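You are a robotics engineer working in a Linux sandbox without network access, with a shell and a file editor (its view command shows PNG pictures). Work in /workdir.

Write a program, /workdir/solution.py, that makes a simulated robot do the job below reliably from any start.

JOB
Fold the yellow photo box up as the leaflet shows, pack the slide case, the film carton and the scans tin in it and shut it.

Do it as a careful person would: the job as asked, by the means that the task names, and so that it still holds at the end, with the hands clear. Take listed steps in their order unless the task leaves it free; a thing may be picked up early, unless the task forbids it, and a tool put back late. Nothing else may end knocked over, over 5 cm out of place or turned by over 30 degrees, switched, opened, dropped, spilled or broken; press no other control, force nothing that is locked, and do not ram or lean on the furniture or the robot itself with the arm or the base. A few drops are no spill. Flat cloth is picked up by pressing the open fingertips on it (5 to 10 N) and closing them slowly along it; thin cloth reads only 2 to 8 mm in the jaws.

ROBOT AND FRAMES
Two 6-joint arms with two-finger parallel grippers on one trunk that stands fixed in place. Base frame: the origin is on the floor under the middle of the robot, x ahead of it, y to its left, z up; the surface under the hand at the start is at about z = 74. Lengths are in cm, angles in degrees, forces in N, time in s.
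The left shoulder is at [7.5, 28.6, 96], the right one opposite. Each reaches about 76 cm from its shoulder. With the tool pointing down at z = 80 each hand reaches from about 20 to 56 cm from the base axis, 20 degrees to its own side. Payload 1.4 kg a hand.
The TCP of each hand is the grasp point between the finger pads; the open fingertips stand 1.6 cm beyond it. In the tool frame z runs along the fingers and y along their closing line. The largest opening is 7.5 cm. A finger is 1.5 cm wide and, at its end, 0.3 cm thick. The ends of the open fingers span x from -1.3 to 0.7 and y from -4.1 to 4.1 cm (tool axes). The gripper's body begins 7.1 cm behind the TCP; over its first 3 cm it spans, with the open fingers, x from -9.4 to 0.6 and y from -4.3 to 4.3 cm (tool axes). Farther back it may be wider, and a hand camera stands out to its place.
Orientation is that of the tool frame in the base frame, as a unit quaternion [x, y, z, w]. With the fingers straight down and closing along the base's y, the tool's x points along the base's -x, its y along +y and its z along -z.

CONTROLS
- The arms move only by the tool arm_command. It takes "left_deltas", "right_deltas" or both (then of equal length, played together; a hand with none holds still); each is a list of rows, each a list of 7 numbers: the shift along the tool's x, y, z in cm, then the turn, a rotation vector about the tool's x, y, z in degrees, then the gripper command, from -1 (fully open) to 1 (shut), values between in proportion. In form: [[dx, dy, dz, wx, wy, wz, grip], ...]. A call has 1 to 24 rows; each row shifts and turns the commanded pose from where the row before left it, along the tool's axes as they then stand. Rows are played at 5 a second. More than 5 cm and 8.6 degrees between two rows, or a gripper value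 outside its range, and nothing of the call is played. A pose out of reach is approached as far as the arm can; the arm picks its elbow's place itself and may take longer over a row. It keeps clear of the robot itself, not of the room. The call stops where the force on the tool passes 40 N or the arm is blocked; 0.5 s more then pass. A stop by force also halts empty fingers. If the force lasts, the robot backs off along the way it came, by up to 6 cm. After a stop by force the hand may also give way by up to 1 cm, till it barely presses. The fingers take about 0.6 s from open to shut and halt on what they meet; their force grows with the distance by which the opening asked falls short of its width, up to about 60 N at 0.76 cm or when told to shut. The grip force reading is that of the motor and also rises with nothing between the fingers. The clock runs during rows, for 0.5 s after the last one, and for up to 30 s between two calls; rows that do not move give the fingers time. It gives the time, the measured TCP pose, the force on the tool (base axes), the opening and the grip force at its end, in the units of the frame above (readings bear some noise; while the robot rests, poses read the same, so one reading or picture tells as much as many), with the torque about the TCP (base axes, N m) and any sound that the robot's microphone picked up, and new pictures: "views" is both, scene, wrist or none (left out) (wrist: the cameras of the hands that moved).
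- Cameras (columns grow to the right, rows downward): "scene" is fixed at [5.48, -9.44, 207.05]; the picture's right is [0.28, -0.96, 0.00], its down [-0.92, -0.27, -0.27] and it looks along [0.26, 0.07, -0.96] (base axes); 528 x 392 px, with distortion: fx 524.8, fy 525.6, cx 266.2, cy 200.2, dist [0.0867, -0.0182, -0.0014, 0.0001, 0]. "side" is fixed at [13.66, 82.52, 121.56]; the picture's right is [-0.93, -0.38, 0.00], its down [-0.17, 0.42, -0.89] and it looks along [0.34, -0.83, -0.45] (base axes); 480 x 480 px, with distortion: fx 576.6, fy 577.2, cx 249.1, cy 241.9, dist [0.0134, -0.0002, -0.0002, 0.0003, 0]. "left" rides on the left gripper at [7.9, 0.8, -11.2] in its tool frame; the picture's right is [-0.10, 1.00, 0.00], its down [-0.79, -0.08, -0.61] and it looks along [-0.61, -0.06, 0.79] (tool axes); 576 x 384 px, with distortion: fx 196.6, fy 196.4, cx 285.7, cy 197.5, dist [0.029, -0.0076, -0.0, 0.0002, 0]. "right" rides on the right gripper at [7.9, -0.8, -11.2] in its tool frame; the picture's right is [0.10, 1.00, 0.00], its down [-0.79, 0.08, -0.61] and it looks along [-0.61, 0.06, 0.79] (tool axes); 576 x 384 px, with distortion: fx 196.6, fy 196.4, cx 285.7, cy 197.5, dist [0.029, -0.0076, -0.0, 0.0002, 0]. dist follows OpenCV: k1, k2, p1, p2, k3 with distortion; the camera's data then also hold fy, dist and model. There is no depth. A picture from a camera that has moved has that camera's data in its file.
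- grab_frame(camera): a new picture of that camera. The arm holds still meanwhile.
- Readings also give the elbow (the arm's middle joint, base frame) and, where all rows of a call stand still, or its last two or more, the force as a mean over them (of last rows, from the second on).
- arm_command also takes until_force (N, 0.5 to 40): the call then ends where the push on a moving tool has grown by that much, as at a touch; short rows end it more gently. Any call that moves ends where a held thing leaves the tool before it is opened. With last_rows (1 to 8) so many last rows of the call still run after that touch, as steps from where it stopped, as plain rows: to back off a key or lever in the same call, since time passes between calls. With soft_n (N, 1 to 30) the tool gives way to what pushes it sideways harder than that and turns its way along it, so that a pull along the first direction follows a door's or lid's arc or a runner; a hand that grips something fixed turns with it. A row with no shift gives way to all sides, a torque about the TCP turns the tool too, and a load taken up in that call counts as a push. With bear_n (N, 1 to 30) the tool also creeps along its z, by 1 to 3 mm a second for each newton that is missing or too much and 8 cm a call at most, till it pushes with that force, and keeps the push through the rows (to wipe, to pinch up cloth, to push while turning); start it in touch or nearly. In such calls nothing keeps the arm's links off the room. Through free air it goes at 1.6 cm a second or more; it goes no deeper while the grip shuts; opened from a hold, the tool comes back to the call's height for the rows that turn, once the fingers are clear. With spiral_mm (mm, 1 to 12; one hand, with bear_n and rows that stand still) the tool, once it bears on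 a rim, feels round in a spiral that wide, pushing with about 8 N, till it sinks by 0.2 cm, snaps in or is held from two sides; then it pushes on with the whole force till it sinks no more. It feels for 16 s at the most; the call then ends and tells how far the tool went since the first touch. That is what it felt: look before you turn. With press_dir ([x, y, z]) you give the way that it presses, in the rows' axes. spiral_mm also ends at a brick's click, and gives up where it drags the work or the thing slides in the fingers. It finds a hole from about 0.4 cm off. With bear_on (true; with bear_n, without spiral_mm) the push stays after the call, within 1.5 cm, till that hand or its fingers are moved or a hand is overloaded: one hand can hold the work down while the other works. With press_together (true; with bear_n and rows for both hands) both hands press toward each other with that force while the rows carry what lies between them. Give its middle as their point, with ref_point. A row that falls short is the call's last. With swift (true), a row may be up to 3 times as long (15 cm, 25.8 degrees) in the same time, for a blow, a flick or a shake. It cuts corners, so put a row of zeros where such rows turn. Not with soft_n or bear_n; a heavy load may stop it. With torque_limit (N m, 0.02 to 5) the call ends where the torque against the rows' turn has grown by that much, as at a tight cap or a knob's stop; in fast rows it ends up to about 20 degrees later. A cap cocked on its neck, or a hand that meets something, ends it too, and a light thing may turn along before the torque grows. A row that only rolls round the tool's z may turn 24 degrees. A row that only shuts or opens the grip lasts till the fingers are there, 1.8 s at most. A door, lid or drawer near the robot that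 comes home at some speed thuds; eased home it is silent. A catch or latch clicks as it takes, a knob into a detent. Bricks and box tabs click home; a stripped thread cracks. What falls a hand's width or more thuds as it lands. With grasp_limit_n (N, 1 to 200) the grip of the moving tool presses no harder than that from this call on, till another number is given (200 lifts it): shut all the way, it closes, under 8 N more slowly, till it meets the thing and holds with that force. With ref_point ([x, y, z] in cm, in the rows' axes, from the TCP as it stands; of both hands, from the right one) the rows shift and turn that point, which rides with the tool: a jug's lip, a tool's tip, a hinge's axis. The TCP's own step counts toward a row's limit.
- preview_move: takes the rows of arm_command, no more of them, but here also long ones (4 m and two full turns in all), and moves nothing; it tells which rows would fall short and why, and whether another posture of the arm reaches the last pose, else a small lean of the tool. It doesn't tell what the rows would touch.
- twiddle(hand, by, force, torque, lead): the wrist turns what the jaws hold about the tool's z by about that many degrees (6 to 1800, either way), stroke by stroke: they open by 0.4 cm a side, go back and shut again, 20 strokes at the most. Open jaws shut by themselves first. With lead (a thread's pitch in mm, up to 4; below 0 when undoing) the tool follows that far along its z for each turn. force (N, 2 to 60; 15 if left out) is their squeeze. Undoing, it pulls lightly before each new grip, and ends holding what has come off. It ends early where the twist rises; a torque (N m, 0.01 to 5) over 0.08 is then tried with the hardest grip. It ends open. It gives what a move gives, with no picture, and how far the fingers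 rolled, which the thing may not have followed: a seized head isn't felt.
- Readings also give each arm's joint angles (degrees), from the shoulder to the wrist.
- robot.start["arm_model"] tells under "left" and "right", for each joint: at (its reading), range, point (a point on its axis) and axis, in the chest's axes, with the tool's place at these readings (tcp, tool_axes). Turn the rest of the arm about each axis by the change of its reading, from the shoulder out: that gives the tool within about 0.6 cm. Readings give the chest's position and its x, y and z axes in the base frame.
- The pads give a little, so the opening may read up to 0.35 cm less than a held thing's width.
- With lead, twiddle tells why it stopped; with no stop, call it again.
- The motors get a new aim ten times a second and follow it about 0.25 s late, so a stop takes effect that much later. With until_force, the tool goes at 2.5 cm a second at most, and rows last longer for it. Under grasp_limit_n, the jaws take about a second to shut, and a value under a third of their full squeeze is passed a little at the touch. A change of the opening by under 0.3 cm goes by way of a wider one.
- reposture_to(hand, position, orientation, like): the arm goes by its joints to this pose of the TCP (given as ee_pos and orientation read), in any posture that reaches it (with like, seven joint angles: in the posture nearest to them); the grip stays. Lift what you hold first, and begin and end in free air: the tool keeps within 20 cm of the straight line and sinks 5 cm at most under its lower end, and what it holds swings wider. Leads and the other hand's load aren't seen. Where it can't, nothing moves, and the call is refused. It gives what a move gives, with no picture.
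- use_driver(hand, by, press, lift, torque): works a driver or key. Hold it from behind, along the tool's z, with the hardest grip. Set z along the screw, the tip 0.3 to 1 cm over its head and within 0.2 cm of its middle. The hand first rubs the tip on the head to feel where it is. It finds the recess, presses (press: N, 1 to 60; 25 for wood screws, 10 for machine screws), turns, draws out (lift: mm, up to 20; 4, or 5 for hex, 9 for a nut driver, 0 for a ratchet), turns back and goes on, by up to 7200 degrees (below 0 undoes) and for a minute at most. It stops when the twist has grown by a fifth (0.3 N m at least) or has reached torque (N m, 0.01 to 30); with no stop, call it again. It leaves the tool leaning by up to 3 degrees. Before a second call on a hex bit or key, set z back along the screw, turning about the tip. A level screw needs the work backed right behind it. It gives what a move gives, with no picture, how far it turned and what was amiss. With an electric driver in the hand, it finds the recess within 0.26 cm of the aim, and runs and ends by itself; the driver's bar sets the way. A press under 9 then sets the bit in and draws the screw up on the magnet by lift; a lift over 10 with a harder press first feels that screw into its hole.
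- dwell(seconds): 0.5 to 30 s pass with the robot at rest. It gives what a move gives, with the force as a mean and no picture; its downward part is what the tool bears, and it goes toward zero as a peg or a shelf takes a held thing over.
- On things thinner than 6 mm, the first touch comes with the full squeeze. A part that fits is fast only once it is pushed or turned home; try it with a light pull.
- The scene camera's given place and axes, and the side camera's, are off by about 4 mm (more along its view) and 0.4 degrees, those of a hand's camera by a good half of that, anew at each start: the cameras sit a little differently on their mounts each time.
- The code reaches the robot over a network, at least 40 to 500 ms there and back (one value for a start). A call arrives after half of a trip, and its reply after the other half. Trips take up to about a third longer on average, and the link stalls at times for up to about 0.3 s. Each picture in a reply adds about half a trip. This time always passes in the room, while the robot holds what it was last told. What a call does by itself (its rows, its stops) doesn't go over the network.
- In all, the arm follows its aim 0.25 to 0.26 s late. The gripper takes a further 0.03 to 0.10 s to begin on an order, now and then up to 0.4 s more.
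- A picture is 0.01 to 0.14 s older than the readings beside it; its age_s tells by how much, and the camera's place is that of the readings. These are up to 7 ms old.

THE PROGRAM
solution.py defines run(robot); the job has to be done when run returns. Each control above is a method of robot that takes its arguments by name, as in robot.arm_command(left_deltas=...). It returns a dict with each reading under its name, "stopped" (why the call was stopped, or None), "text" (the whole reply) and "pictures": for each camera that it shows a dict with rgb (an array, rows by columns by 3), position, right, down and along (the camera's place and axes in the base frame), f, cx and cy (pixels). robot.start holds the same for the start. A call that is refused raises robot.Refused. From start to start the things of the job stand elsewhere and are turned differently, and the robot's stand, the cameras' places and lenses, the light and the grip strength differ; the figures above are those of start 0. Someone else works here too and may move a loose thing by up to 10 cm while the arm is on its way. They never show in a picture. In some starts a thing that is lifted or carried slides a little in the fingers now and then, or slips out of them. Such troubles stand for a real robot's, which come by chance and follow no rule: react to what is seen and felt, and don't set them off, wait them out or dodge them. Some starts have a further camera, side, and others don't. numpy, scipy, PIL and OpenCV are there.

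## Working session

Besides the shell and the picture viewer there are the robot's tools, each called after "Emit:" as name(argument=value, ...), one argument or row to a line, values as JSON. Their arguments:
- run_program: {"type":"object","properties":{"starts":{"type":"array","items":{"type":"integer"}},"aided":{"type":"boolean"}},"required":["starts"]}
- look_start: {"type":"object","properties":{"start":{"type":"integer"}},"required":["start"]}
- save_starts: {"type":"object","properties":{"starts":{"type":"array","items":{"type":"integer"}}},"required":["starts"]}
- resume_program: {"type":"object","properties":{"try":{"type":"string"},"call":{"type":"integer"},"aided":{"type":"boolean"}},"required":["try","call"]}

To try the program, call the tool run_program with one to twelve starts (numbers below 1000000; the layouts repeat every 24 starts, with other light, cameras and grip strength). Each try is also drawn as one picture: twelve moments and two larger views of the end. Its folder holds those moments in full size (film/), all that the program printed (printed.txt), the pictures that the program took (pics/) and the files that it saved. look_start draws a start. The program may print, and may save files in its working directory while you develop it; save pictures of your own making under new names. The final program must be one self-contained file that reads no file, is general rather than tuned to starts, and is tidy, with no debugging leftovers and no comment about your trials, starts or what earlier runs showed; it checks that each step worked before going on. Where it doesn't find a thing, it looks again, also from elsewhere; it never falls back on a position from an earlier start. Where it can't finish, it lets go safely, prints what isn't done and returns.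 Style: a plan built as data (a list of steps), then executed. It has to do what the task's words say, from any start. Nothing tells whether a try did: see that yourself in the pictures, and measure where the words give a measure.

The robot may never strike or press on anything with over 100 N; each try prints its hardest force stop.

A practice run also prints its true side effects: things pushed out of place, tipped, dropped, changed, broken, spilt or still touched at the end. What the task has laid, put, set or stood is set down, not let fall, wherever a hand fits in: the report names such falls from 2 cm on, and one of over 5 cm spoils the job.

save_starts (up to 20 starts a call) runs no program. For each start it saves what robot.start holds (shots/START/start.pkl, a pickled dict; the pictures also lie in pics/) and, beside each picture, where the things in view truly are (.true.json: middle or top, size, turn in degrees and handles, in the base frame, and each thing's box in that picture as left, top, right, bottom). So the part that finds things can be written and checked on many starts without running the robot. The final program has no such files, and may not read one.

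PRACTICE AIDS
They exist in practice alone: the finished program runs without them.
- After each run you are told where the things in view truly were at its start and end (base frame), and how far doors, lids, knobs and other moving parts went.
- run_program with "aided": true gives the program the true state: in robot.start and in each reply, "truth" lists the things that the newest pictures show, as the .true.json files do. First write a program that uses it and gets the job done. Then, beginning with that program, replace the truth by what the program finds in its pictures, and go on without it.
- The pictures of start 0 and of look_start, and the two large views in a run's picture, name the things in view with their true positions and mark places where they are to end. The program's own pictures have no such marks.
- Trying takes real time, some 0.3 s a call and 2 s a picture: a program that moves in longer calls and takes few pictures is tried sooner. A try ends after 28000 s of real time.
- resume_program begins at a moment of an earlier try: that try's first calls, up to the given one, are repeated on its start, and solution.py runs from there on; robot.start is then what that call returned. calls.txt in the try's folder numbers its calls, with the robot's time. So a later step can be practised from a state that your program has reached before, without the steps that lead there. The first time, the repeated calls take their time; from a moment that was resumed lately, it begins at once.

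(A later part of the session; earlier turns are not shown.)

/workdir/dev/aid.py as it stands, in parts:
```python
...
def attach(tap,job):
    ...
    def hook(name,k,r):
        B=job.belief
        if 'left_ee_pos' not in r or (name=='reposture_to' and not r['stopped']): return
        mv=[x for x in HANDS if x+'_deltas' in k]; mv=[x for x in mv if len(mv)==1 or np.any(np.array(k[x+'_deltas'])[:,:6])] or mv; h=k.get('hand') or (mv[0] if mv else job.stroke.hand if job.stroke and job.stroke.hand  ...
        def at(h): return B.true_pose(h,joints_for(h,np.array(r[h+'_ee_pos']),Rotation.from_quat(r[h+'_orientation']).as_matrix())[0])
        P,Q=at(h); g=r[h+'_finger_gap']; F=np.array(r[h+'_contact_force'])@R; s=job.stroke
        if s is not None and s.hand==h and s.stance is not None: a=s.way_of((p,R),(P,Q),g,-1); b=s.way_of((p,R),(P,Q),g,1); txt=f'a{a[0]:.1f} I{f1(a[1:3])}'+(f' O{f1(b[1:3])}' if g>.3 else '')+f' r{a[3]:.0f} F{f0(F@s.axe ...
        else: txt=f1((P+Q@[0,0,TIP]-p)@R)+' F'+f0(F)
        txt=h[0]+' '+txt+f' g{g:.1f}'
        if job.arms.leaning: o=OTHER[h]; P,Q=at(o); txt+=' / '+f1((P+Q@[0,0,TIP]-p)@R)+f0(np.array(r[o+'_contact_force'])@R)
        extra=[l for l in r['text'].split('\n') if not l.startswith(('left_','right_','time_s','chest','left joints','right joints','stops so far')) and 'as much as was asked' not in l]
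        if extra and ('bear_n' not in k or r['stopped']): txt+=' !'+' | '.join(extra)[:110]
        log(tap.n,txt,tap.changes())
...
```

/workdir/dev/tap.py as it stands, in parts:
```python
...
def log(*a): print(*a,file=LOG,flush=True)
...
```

```bash
cd /workdir
sed -i "s/'stops so far'))/'stops so far','hardest press'))/" dev/aid.py
sed -i 's/ | hardest press of base, trunk or arm so far: [0-9]* N//; s/!hardest press of base, trunk or arm so far: [0-9]* N | /!/; s/ !hardest press of base, trunk or arm so far: [0-9]* N//' runs/046*/log.txt
cat > st.sh <<'E'
#!/bin/bash
# st.sh RUN 'step words' [lines] [skip]: log of one step
d=$(ls -d runs/*$1*|tail -1); awk -v w="$2" '/^==/{p=index($0,w)>0} p' $d/log.txt | grep -v -E '^  cost|^\* things' | sed -E 's/ (sl|fi|sc)=[-0-9.,t]+//g' | tail -n +${4:-1} | head -${3:-40} | cut -c1-${W:-140}
E
chmod +x st.sh; for s in 21 0 2; do echo "### $s"; ./st.sh 046_start$s roll 26 | sed '/decide/q' | grep -v -E '^[0-9]+ [lr] \[[^F]*F[^g]*g[0-9.]+ $'; done
```

```text
### 21
== roll the inner wall over the ears call 198 t=371 LS=86 RS=88 LFE=90 RFE=92 LBE=94 RBE=84 FW=45 IW=23
203 look left moved [0.1 0.0 -0.2] err [0.1 -0.0 0.7] 124 RS:84>89(88) RFE:98>98(92) 
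206 l [-0.1 2.6 4.9] F[-5 3 18] g7.5 LS=92 RS=92 LBE=111 RBE=102 B=35.1,8.7,0
  stance right [  0.   0.   0. 180.] left
208 r a0.0 I[8.0 10.7] O[13.0 7.3] r-35 F[2 1 1] g6.0 LBE=112 RBE=104
209 look right moved [-0.0 -0.0 0.1] err [0.3 -0.0 -0.3] 294 LBE:93>93(112) RFE:98>98(92) RBE:86>86(104) 
210 r a-0.1 I[7.5 7.5] O[12.4 4.1] r-35 F[1 0 2] g6.0 
211 r a-0.1 I[7.4 7.6] O[12.3 4.2] r-35 F[2 0 1] g6.0 
212 r a-0.2 I[-3.6 4.9] O[1.7 4.1] r-8 F[2 2 4] g5.4 LBE=113 RBE=105 FW=90 WT=50 IW=61
213 r a-0.2 I[-3.6 4.4] O[0.9 4.0] r-5 F[1 1 5] g4.5 RBE=106 WT=51 IW=68
214 l [0.3 2.8 11.4] F[1 0 -1] g7.5 LS=88 RS=88 LBE=94 RBE=84 WT=53 IW=69 B=35.1,8.6,0
215 r a-0.1 I[-3.8 3.1] O[0.1 3.1] r-0 F[2 2 4] g3.9 WT=62 IW=70
216 r a-0.0 I[-3.1 2.1] O[0.0 2.1] r0 F[1 0 5] g3.2 WT=66 IW=83 B=35.0,8.6,-1
217 r a-0.1 I[-2.3 1.3] O[0.1 1.3] r0 F[1 0 5] g2.4 RFE=90 LBE=93 FW=89 WT=68 IW=95 B=35.0,8.7,0
218 r a-0.1 I[-1.2 1.5] O[-0.3 1.5] r2 F[1 1 3] g0.9 FW=90 IW=112 BW=1 B=35.1,9.1,0,z74.3,t1
219 r a-0.3 I[-1.3 1.5] O[-0.2 1.7] r8 F[4 4 13] g1.1 WT=72 IW=108 BW=2 B=35.4,9.2,1,z74.4,t2
220 r a-0.5 I[-0.4 0.7] O[1.8 1.2] r13 F[2 3 1] g2.2 RBE=83 WT=61 IW=112 BW=1 B=35.5,7.8,0,t1
221 r a-0.3 I[-1.6 0.5] O[5.5 2.4] r16 F[-5 0 9] g7.4 LFE=89 FW=88 WT=55 IW=99 BW=0 B=35.4,7.4,-1
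222 r a0.1 I[-1.8 8.9] O[5.7 8.8] r-0 F[-3 -2 -1] g7.5 LS=87 LFE=88 FW=52 WT=39 IW=65 B=35.4,6.7,-1
* decide 1 FW=51 WT=44 IW=59 LS=89 RS=90 LFE=90 RFE=90 LBE=92 RBE=85 
### 0
== roll the inner wall over the ears call 226 t=418 LS=84 RS=88 LFE=96 RFE=92 LBE=92 RBE=84 FW=39 IW=33
231 look left moved [-0.1 0.1 0.1] err [0.2 -0.4 -0.1] 150 IW:18>18(33) RS:84>89(88) RFE:98>98(92) 
234 l [-0.0 2.5 4.7] F[-4 -0 15] g7.4 LS=91 RS=92 LBE=111 RBE=107 B=38.9,6.1,-2
  stance right [  0.   0.   0. 180.] left
236 r a0.1 I[8.0 10.7] O[13.0 7.3] r-34 F[1 -0 2] g6.0 LS=92 LBE=114 RBE=112
237 look right moved [-0.0 0.0 0.1] err [0.4 -0.4 -1.0] 308 IW:18>18(33) LBE:91>91(114) RFE:98>98(92) RBE:86>86(112) 
238 r a-0.1 I[7.5 7.6] O[12.4 4.2] r-35 F[1 0 1] g6.0 
239 r a-0.1 I[-3.4 4.7] O[2.0 4.0] r-8 F[2 1 3] g5.4 RBE=113 FW=90 WT=13 IW=105
240 r a-0.1 I[-3.0 4.1] O[1.2 3.8] r-4 F[2 2 3] g4.2 FW=87 WT=12 IW=118
241 l [0.4 2.5 10.6] F[1 -1 -2] g7.5 RS=88 RFE=91 LBE=97 RBE=84 IW=119
242 r a-0.1 I[-3.5 2.9] O[0.3 2.9] r0 F[-2 -1 3] g3.8 LS=87 LFE=90 RFE=90 LBE=92 FW=89 WT=9 IW=128 B=38.9,5.9,-2
243 r a-0.1 I[-2.9 2.3] O[0.3 2.3] r1 F[-0 -0 8] g3.2 FW=90 WT=13 IW=132 B=38.9,5.8,-3
244 r a0.0 I[-2.0 1.4] O[0.3 1.4] r0 F[-2 -1 11] g2.4 WT=32 IW=128 B=38.9,5.8,-2
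245 r a-0.0 I[-0.8 1.5] O[0.0 1.6] r3 F[2 2 2] g0.8 LS=88 WT=58 IW=122 BW=1 B=38.9,6.1,-2,t1
246 r a-0.1 I[-0.8 1.7] O[0.2 1.8] r9 F[1 4 13] g1.0 WT=60 IW=119 BW=2 B=39.1,6.1,-1,z74.4,t2
247 r a-0.2 I[0.1 0.8] O[2.4 1.3] r13 F[1 1 0] g2.3 WT=50 IW=121 BW=1 B=39.0,4.6,-2,t1
248 r a-0.1 I[-1.3 0.5] O[5.9 2.5] r16 F[-2 1 5] g7.5 LFE=89 RFE=89 FW=88 WT=41 IW=104 BW=0 B=39.0,4.2,-2
249 r a0.0 I[-1.4 8.9] O[6.0 8.9] r-0 F[-3 -2 -0] g7.5 LS=84 LFE=88 LBE=91 FW=52 WT=32 IW=74 B=39.0,3.9,-2
* decide 1 FW=51 WT=45 IW=60 LS=86 RS=89 LFE=90 RFE=90 LBE=92 RBE=85 
### 2
== roll the inner wall over the ears call 198 t=371 LS=86 RS=88 LFE=90 RFE=92 LBE=94 RBE=84 FW=45 IW=23
203 look left moved [0.1 0.0 -0.2] err [0.1 -0.0 0.7] 124 RS:84>89(88) RFE:98>98(92) 
206 l [-0.1 2.6 4.9] F[-5 3 18] g7.5 LS=92 RS=92 LBE=111 RBE=102 B=35.1,8.7,0
  stance right [  0.   0.   0. 180.] left
208 r a0.0 I[8.0 10.7] O[13.0 7.3] r-35 F[2 1 1] g6.0 LBE=112 RBE=104
209 look right moved [-0.0 -0.0 0.1] err [0.3 -0.0 -0.3] 294 LBE:93>93(112) RFE:98>98(92) RBE:86>86(104) 
210 r a-0.1 I[7.5 7.5] O[12.4 4.1] r-35 F[1 0 2] g6.0 
211 r a-0.1 I[7.4 7.6] O[12.3 4.2] r-35 F[2 0 1] g6.0 
212 r a-0.2 I[-3.6 4.9] O[1.7 4.1] r-8 F[2 2 4] g5.4 LBE=113 RBE=105 FW=90 WT=50 IW=61
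213 r a-0.2 I[-3.6 4.4] O[0.9 4.0] r-5 F[1 1 5] g4.5 RBE=106 WT=51 IW=68
214 l [0.3 2.8 11.4] F[1 0 -1] g7.5 LS=88 RS=88 LBE=94 RBE=84 WT=53 IW=69 B=35.1,8.6,0
215 r a-0.1 I[-3.8 3.1] O[0.1 3.1] r-0 F[2 2 4] g3.9 WT=62 IW=70
216 r a-0.0 I[-3.1 2.1] O[0.0 2.1] r0 F[1 0 5] g3.2 WT=66 IW=83 B=35.0,8.6,-1
217 r a-0.1 I[-2.3 1.3] O[0.1 1.3] r0 F[1 0 5] g2.4 RFE=90 LBE=93 FW=89 WT=68 IW=95 B=35.0,8.7,0
218 r a-0.1 I[-1.2 1.5] O[-0.3 1.5] r2 F[1 1 3] g0.9 FW=90 IW=112 BW=1 B=35.1,9.1,0,z74.3,t1
219 r a-0.3 I[-1.3 1.5] O[-0.2 1.7] r8 F[4 4 13] g1.1 WT=72 IW=108 BW=2 B=35.4,9.2,1,z74.4,t2
220 r a-0.5 I[-0.4 0.7] O[1.8 1.2] r13 F[2 3 1] g2.2 RBE=83 WT=61 IW=112 BW=1 B=35.5,7.8,0,t1
221 r a-0.3 I[-1.6 0.5] O[5.5 2.4] r16 F[-5 0 9] g7.4 LFE=89 FW=88 WT=55 IW=99 BW=0 B=35.4,7.4,-1
222 r a0.1 I[-1.8 8.9] O[5.7 8.8] r-0 F[-3 -2 -1] g7.5 LS=87 LFE=88 FW=52 WT=39 IW=65 B=35.4,6.7,-1
* decide 1 FW=51 WT=44 IW=59 LS=89 RS=90 LFE=90 RFE=90 LBE=92 RBE=85 
```

```bash
cd /workdir && wc -l src/* && cat st.sh sm.sh lg.sh mk.sh && ls runs | tail -20
```

```text
    67 src/a_geom.py
   100 src/b_arm.py
    92 src/c_box.py
   310 src/d_vision.py
   109 src/d_wthings.py
   136 src/e_arms.py
   323 src/f_plan.py
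   294 src/g_job.py
   276 src/g_kmove.py
   203 src/g_lfold.py
    63 src/h_run.py
  1973 total
#!/bin/bash
# st.sh RUN 'step words' [lines] [skip]: log of one step
d=$(ls -d runs/*$1*|tail -1); awk -v w="$2" '/^==/{p=index($0,w)>0} p' $d/log.txt | grep -v -E '^  cost|^\* things' | sed -E 's/ (sl|fi|sc)=[-0-9.,t]+//g' | tail -n +${4:-1} | head -${3:-40} | cut -c1-${W:-140}
#!/bin/bash
# sm.sh RUN : summary lines of a run
d=$(ls -d runs/*$1*|tail -1); grep -E '^(==|\*)|!' $d/log.txt | sed -E 's/^(== .* t=[0-9]+) .*/\1/; s/ call / /; s/ (fold|turn) the / /' | cut -c1-${W:-170} | awk '/^==/{printf "%s%s",(p?" ":""),$0;p=1;next}{if(p)print "";p=0;print}END{print ""}'; tail -n 2 $d/printed.txt | cut -c1-200
#!/bin/bash
# lg.sh [run glob] : log of a run (default: last)
d=$(ls -d runs/*$1*|tail -1); cat $d/log.txt | cut -c1-${W:-200}; tail -n ${P:-4} $d/printed.txt
#!/bin/bash
# mk.sh 'PYTHON LINE' [RUN CALL]...  (RUN CALL: embed the state saved at that call, for resume_program)
cat src/[a-h]_*.py dev/tap.py dev/aid.py > solution.py
x=$1; shift
if [ -n "$1" ]; then python3 - "$@" >> solution.py <<'EOP'
import glob,base64,zlib,sys
a=sys.argv[1:]
print('STATE=%r'%[base64.b64encode(zlib.compress(open(glob.glob(f'runs/{r}*/state_{c}_*.pkl')[0],'rb').read())) for r,c in zip(a[::2],a[1::2])])
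EOP
fi
if [ -f "$x" ]; then cat $x; else echo "$x"; fi >> solution.py
python3 -m py_compile solution.py; rm -rf __pycache__
036_start69
037_start21
037_start45
037_start69
038_start21
038_start45
038_start69
039_start21
040_start21
041_start21
042_start21
043_start21
044_start21
045_start21
046_start0
046_start12
046_start13
046_start2
046_start21
046_start4
```

```bash
cd /workdir && cat src/c_box.py src/g_lfold.py
```

```text
# ---------------------------------------------------------------- the blank
CARD, WALL = 0.27, 5.3


class Panel:
    """A convex piece of the flat blank, hinged to its parent."""

    def __init__(self, parent, hinge, out, corners):
        self.parent = parent
        self.hinge = np.array([*hinge, CARD / 2])
        self.out = np.array([*out, 0.0])
        self.axis = np.cross(self.out, Z)
        corners = np.array([[x, y, CARD / 2] for x, y in corners])
        if np.cross(corners[1] - corners[0], corners[2] - corners[1])[2] < 0:
            corners = corners[::-1]
        self.corners = corners
        edges = np.roll(corners, -1, 0) - corners
        self.normals = unit(np.cross(edges, Z))
        rim = [(c + e * t, n) for c, e, n in zip(corners, edges, self.normals)
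               for t in (np.arange(int(norm(e) / 0.4) + 1) + 0.5) / (int(norm(e) / 0.4) + 1)]
        self.rim, self.rim_normals = map(np.array, zip(*rim))
        grid = np.stack(np.meshgrid(np.arange(-13.65, 14, 0.7), np.arange(-18.9, 32, 0.7), CARD / 2), -1).reshape(-1, 3)
        self.face = grid[self.outside(grid) < -0.1]

    def outside(self, points):
        return (points @ self.normals.T - (self.corners * self.normals).sum(1)).max(-1)


def make_panels():
    def strip(y0, w0, y1, w1):
        return [(-w0, y0), (w0, y0), (w1, y1), (-w1, y1)]

    panels = {
        'base': Panel(None, (0, 0), (0, 1), strip(-7.65, 8.65, 7.65, 8.65)),
        'front wall': Panel('base', (0, -7.65), (0, -1), strip(-7.65, 8.78, -12.97, 8.78)),
        'wall top': Panel('front wall', (0, -12.97), (0, -1), strip(-12.97, 8.4, -13.64, 8.4)),
        'inner wall': Panel('wall top', (0, -13.64), (0, -1), strip(-13.64, 8.4, -18.73, 8.13)),
        'back wall': Panel('base', (0, 7.65), (0, 1), strip(7.65, 8.6, 12.95, 8.6)),
        'lid': Panel('back wall', (0, 12.95), (0, 1), strip(12.95, 8.25, 27.2, 8.25)),
        'flap': Panel('lid', (0, 27.2), (0, 1), strip(27.2, 7.75, 31.75, 6.55))}
    wing = [(8.2, 13.5), (9.2, 13.8), (10.2, 14.6), (11.3, 16.1), (12.7, 18.65), (12.7, 24.9), (8.2, 26.6)]
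    ear = [(9.0, 7.33), (13.8, 7.33), (13.8, 11.3), (12.75, 13.28), (9.0, 13.28)]
    for side, s in (('left', -1), ('right', 1)):
        panels[side + ' side'] = Panel('base', (8.65 * s, 0), (s, 0),
                                       [(8.65 * s, -7.33), (13.97 * s, -7.33), (13.97 * s, 7.33), (8.65 * s, 7.33)])
        panels[side + ' wing'] = Panel('lid', (8.2 * s, 21.7), (s, 0), [(x * s, y) for x, y in wing])
        for end, e in (('front', -1), ('back', 1)):
            panels[f'{side} {end} ear'] = Panel(side + ' side', (11.3 * s, 7.33 * e), (0, e),
                                                [(x * s, y * e) for x, y in ear])
    return panels


PANELS = make_panels()


def family(name):
    """A panel and all that hang on it."""
    return [name] + [kin for child, panel in PANELS.items() if panel.parent == name for kin in family(child)]


def span(name):
    """How far from its hinge a panel ends, with all that hang on it."""
    return max(((PANELS[kin].corners - PANELS[name].hinge) @ PANELS[name].out).max() for kin in family(name))


def panel_poses(angles):
    """For each panel the pose that takes its points on the flat blank into the box frame."""
    poses = {'base': (np.zeros(3), np.eye(3))}
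    for name, panel in PANELS.items():
        if panel.parent:
            p, R = poses[panel.parent]
            fold = turn(panel.axis, angles.get(name, 0.0))
            poses[name] = (p + R @ (panel.hinge - fold @ panel.hinge), R @ fold)
    return poses


def card_points(poses, part, names=PANELS):
    return np.vstack([poses[n][0] + getattr(PANELS[n], part) @ poses[n][1].T for n in names])


def card_depth(poses, eye, rays, skip=()):
    """How far along each ray from the eye (box frame) the nearest card lies."""
    depth = np.full(len(rays), np.inf)
    for name, (p, R) in poses.items():
        if name not in skip:
            origin, way = (eye - p) @ R, rays @ R
            t = (CARD / 2 - origin[2]) / np.where(abs(way[:, 2]) < 1e-9, 1e-9, way[:, 2])
            hit = (t > 0) & (PANELS[name].outside(origin + t[:, None] * way) < 0.02)
            depth = np.where(hit, np.minimum(depth, t), depth)
    return depth


# ---------------------------------------------------------------- folding
ROLLED = {'front wall': 90, 'wall top': 76, 'inner wall': 103, 'left side': 89, 'right side': 89,
          'left front ear': 90, 'right front ear': 90, 'left back ear': 92, 'right back ear': 88}
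UNROLLED = {'front wall': 52, 'wall top': 42, 'inner wall': 58, 'left side': 85, 'right side': 85}


class Job(Mover):
    """The folds of the leaflet."""

    def fold(self, name, enough, most):
        """Folds a flat panel up with one hand, pinch by pinch, until it rests at the angle that is enough."""
        stroke = fold_stroke(name, enough)
        self.take_stance(stroke)
        for _ in range(8):
            if self.angle(name) > enough:
                return self.trace(stroke, self.way(stroke, INNER) + [0, 0, 6, 0, 0, 0])
            self.pinch(stroke, name, most)
        raise Failed(f'the {name} does not stay up')

    def pinch(self, stroke, name, most):
        """Takes a panel as far over as one pinch and one roll of the hand will, and looks where it stays."""
        angle = self.angle(name)
        ways, reached, shut = pinch_ways(span(name), angle, 45 if angle > 4 else 28, most)
        self.set_down(stroke, ways[0])
        ways[:, 2] = self.way(stroke, INNER)[2]
        stopped = self.trace(stroke, ways[1], [0, 0, -stroke.press[0]], gaps=shut, rest=3, grasp_limit_n=14 if angle < 4 else 10)
        stroke.press += -6 if stopped else 0.6 * np.clip(21 - self.arms.force(stroke.hand)[2], -8, 5)
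        if not stopped:
            ways[:, :2] = self.way(stroke, INNER)[:2]
            pushes = np.linspace([0, 0, -stroke.press[0]], [0, -4 * (angle > 45), -stroke.press[1]], 5)[1:]
            stopped = self.trace(stroke, ways[2:], pushes, gaps=shut, spin=22, rest=3 if angle > 18 else 0)
            stroke.press[1] += -6 if stopped else 0.6 * np.clip(21 - self.arms.force(stroke.hand)[2], -8, 5)
        if angle > 55 and not stopped:
            self.arms.wait(12)
        way = self.way(stroke, INNER)
        way[4] = OPEN
        self.trace(stroke, [way, [0, way[1], 1.2, 25, OPEN, INNER], [0, way[1], 2.5, 0, OPEN, INNER]], rest=1)
        if stopped:
            self.arms.swing(stroke.hand, self.arms.goal[stroke.hand])
        self.belief.loosen('box', [0.6, 0.6, 2])
        self.belief.expect(name, max(sprung_back(reached), angle), 8)
        if 'side' in name and angle > 45:
            for ear in family(name)[1:]:
                self.belief.expect(ear, -7, 6)
        self.look(stroke.hand, name)

    def tuck(self, name):
        """Turns an ear in, nearly onto its side wall, so that it springs back to a right angle."""
        side = PANELS[name].parent
        stroke = tuck_stroke(name, self.angle(side))
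        self.take_stance(stroke)
        ways = tuck_stroke(name, self.angle(side)).ways
        self.trace(stroke, ways[:2])
        self.trace(stroke, ways[2:10], speed=7, rest=8)
        self.trace(stroke, ways[10:], rest=1)
        self.belief.loosen('box', [0.5, 0.5, 2])
        self.belief.expect(side, self.angle(side) - 3, 6)
        self.belief.expect(name, 85, 8)
        self.look(stroke.hand, name)
        if self.angle(name) < 68:
            raise Failed(f'the {name} does not stay in')

    def nudge(self, side):
        """Sets a side wall as upright as its crease will leave it."""
        stroke = nudge_stroke(side)
        self.take_stance(stroke)
        self.trace(stroke, stroke.ways[:3], rest=3)
        self.trace(stroke, stroke.ways[3:])
        self.belief.expect(side, 84, 3)

    def raise_front(self):
        """Hooks the lifted edge of the inner wall and takes the front wall upright."""
        if self.angle('inner wall') < 12:
            self.fold('inner wall', 14, 144)
        stroke, (ways, pushes) = raise_stroke(), front_ways(RAISING)
        self.take_stance(stroke)
        self.approach(stroke, stroke.ways[1])
        self.trace(stroke, ways, pushes, speed=5, rest=8)
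        self.trace(stroke, [ways[-2], ways[-3] + [0, 2, 1, 0, 0, 0], ways[-3] + [0, 4, 4, 10, 0, 0]], rest=1)
        self.belief.loosen('box', [0.4, 0.4, 1.5])
        self.belief.expect('front wall', 48, 6)
        self.belief.expect('inner wall', 25, 5)
        self.look(stroke.hand, 'front wall')
        if self.angle('front wall') < 28:
            raise Failed('the front wall did not come up')

    def roll_front(self):
        """Rolls the wall top and the inner wall over the ears until the inner wall's tabs catch on the base."""
        stroke, (ways, pushes) = roll_stroke(), front_ways(ROLLING)
        self.take_stance(stroke)
        hand = stroke.hand
        if self.angle('wall top') < 25:
            self.approach(stroke, stroke.ways[1])
            self.trace(stroke, ways, pushes, speed=4)
        else:
            self.trace(stroke, RESUMING[:2])
            self.trace(stroke, RESUMING[2:], [0, -3, 0], speed=4)
        self.trace(stroke, DRAGGING[0], [0, 1, -4], speed=4, grasp_limit_n=20)
        self.let_go()
        for way in DRAGGING[1:]:
            if self.trace(stroke, way, [0, 0, -3], speed=3):
                self.trace(stroke, way, [0, 0, -3], speed=3)
        self.trace(stroke, [0, -0.3, 1.4, 3, 2.4, MIDDLE], gaps=0.0, rest=6, grasp_limit_n=35)
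        way = self.way(stroke, INNER)
        self.trace(stroke, [*way[:2], way[2] - 0.2, 10, 1.6, INNER], [0, 3, -8], gaps=0.0, spin=10, rest=2)
        self.arms.send({hand: [[0.0] * 6 + [self.arms.grip_value(gap)] for gap in np.linspace(0.9, 2.3, 10)]})
        self.arms.grip(hand, OPEN, rows=3)
        self.trace(stroke, [0, self.way(stroke, MIDDLE)[1], 9, 0, OPEN, MIDDLE], rest=1)
        self.belief.loosen('box', [0.5, 1, 2])
        if self.belief.decide(self.view(hand), [ROLLED, {**ROLLED, **UNROLLED}]):
            raise Failed('the inner wall sprang out again')

    def lock_front(self):
        """Presses the wall top down until both tabs have clicked into their slots."""
        stroke = lock_stroke()
        self.take_stance(stroke)
        for along in (0, -4.5, 4.5):
            ways = stroke.ways + [along, 0, 0, 0, 0, 0]
            self.approach(stroke, ways[1])
            for newtons in (8, 15, 22):
                self.trace(stroke, ways[2], [0, 0, -newtons], speed=2, rest=2)
            self.trace(stroke, ways[0])
            if self.arms.clicks >= 2:
                for name in family('front wall'):
                    self.belief.expect(name, 90, 1)
                return
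        raise Failed('the tabs did not click')

    def raise_back(self):
        """Takes the lid by a wing and swings the back wall upright, long enough for its crease to set."""
        stroke = lift_stroke()
        self.take_stance(stroke)
        self.approach(stroke, stroke.ways[0] - [0, 1, 1.5, 0, 0, 0])
        self.trace(stroke, stroke.ways[1])
        self.arms.grip(stroke.hand, 0.0, rows=4, grasp_limit_n=10)
        for way in stroke.ways[2:]:
            self.trace(stroke, way, gaps=0.0)
        self.arms.wait(15)
        self.arms.grip(stroke.hand, 3.5, rows=4)
        self.belief.expect('back wall', 40, 6)
        self.belief.expect('lid', 0, 4)
        self.belief.expect('left wing', 91, 3)
        self.trace(stroke, stroke.ways[-1] + [0, 0, 3, -10, 0, 0], rest=1)
        self.let_go()
        self.belief.loosen('box', [0.5, 0.5, 2])
        self.look(stroke.hand, 'back wall')
        if self.angle('back wall') < 24:
            raise Failed('the back wall did not come up')

    def shut(self):
        """Pushes the back wall upright and the lid down; the other hand steadies the box, then guides the flap in."""
        stroke, (ways, pushes) = shut_stroke(self.angle('back wall'), self.angle('lid')), lid_ways(SHUTTING)
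        self.take_stance(stroke)
        self.trace(stroke, stroke.ways[1])
        for way, push in zip(ways, pushes):
            self.trace(stroke, way, push, speed=5)
        poke = Stroke('front wall', [], np.zeros((1, 4)), ())
        poke.adopt(self.belief.box(), self.holding, self.arms.pose(self.holding)[1])
        self.holding = None
        self.arms.leaning = set(HANDS)
        for depth in (0, 0.5, 0.9):
            if self.guide_flap(stroke, poke, depth):
                break
        else:
            raise Failed('the flap does not go in')
        (way,), (push,) = lid_ways([(90, 92)])
        self.insist(stroke, way, push, speed=2)
        self.arms.wait(25)
        self.trace(stroke, way + [0, 0, 1.5, 0, 0, 0], speed=1)
        self.trace(stroke, way + [0, 3, 7, 0, 0, 0])
        self.arms.leaning.clear()
        self.arms.wait(8)
        self.belief.loosen('box', [0.5, 0.8, 2])
        shut = {'back wall': 88, 'lid': 91, 'flap': 88}
        if self.belief.decide(self.view(poke.hand), [shut, {**shut, 'back wall': 85, 'lid': 76, 'flap': 95}, {'back wall': 50, 'lid': 45, 'flap': 65}]):
            raise Failed('the lid does not stay shut')

    def guide_flap(self, stroke, poke, depth):
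        """With the lid held ajar, bends the flap in past the front wall and lowers the lid onto it; tells whether it is in."""
        lid, pushes = lid_ways([(90, angle) for angle in (60, 65, 71, 77, 80)])
        corners = grid([-1.3, 0.7], [-0.3, 0.3], 0) @ (self.arms.pose(poke.hand)[1].T @ self.belief.box()[1] @ poke.axes)
        ahead = corners[corners[:, 1].argmin()]
        flap = np.array([[0, out - ahead[1], up - ahead[2], 0, 0, MIDDLE] for out, up in (
            (4, 9.5), (3.8, 12.5), (0.8, 10.4), (-2.3 - depth, 8.6), (-2.1 - depth, 7.7), (-1.3, 7.2))])
        self.trace(stroke, lid[0], pushes[0])
        self.trace(poke, flap[:2], rest=2)
        self.belief.loosen('box', [0.4, 1, 2])
        for name, angle, spread in (('back wall', 88, 3), ('lid', 58, 5), ('flap', self.angle('flap'), 6)):
            self.belief.expect(name, angle, spread)
        self.look(poke.hand)
        self.insist(stroke, lid[1], pushes[1], speed=3)
        self.trace(poke, flap[2])
        push = self.insist(poke, flap[3], [0, -4, -1], speed=3)
        for k in (2, 3):
            courses = self.course(stroke, lid[k], pushes[k] + [0, -2, 0]), self.course(poke, flap[k + 2], push)
            self.arms.send({course[0]: self.arms.rows(*course, least=5) for course in courses})
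        self.trace(stroke, lid[4], pushes[4], speed=3)
        self.trace(poke, flap[:2], rest=2)
        self.belief.loosen('box', [0.4, 0.8, 2])
        guesses = [{'back wall': 88, 'lid': 80, 'flap': 93}, {'back wall': 88, 'lid': 78, 'flap': 60}, {'back wall': 88, 'lid': 71, 'flap': 88}]
        return self.belief.decide(self.view(poke.hand), guesses) == 0
```

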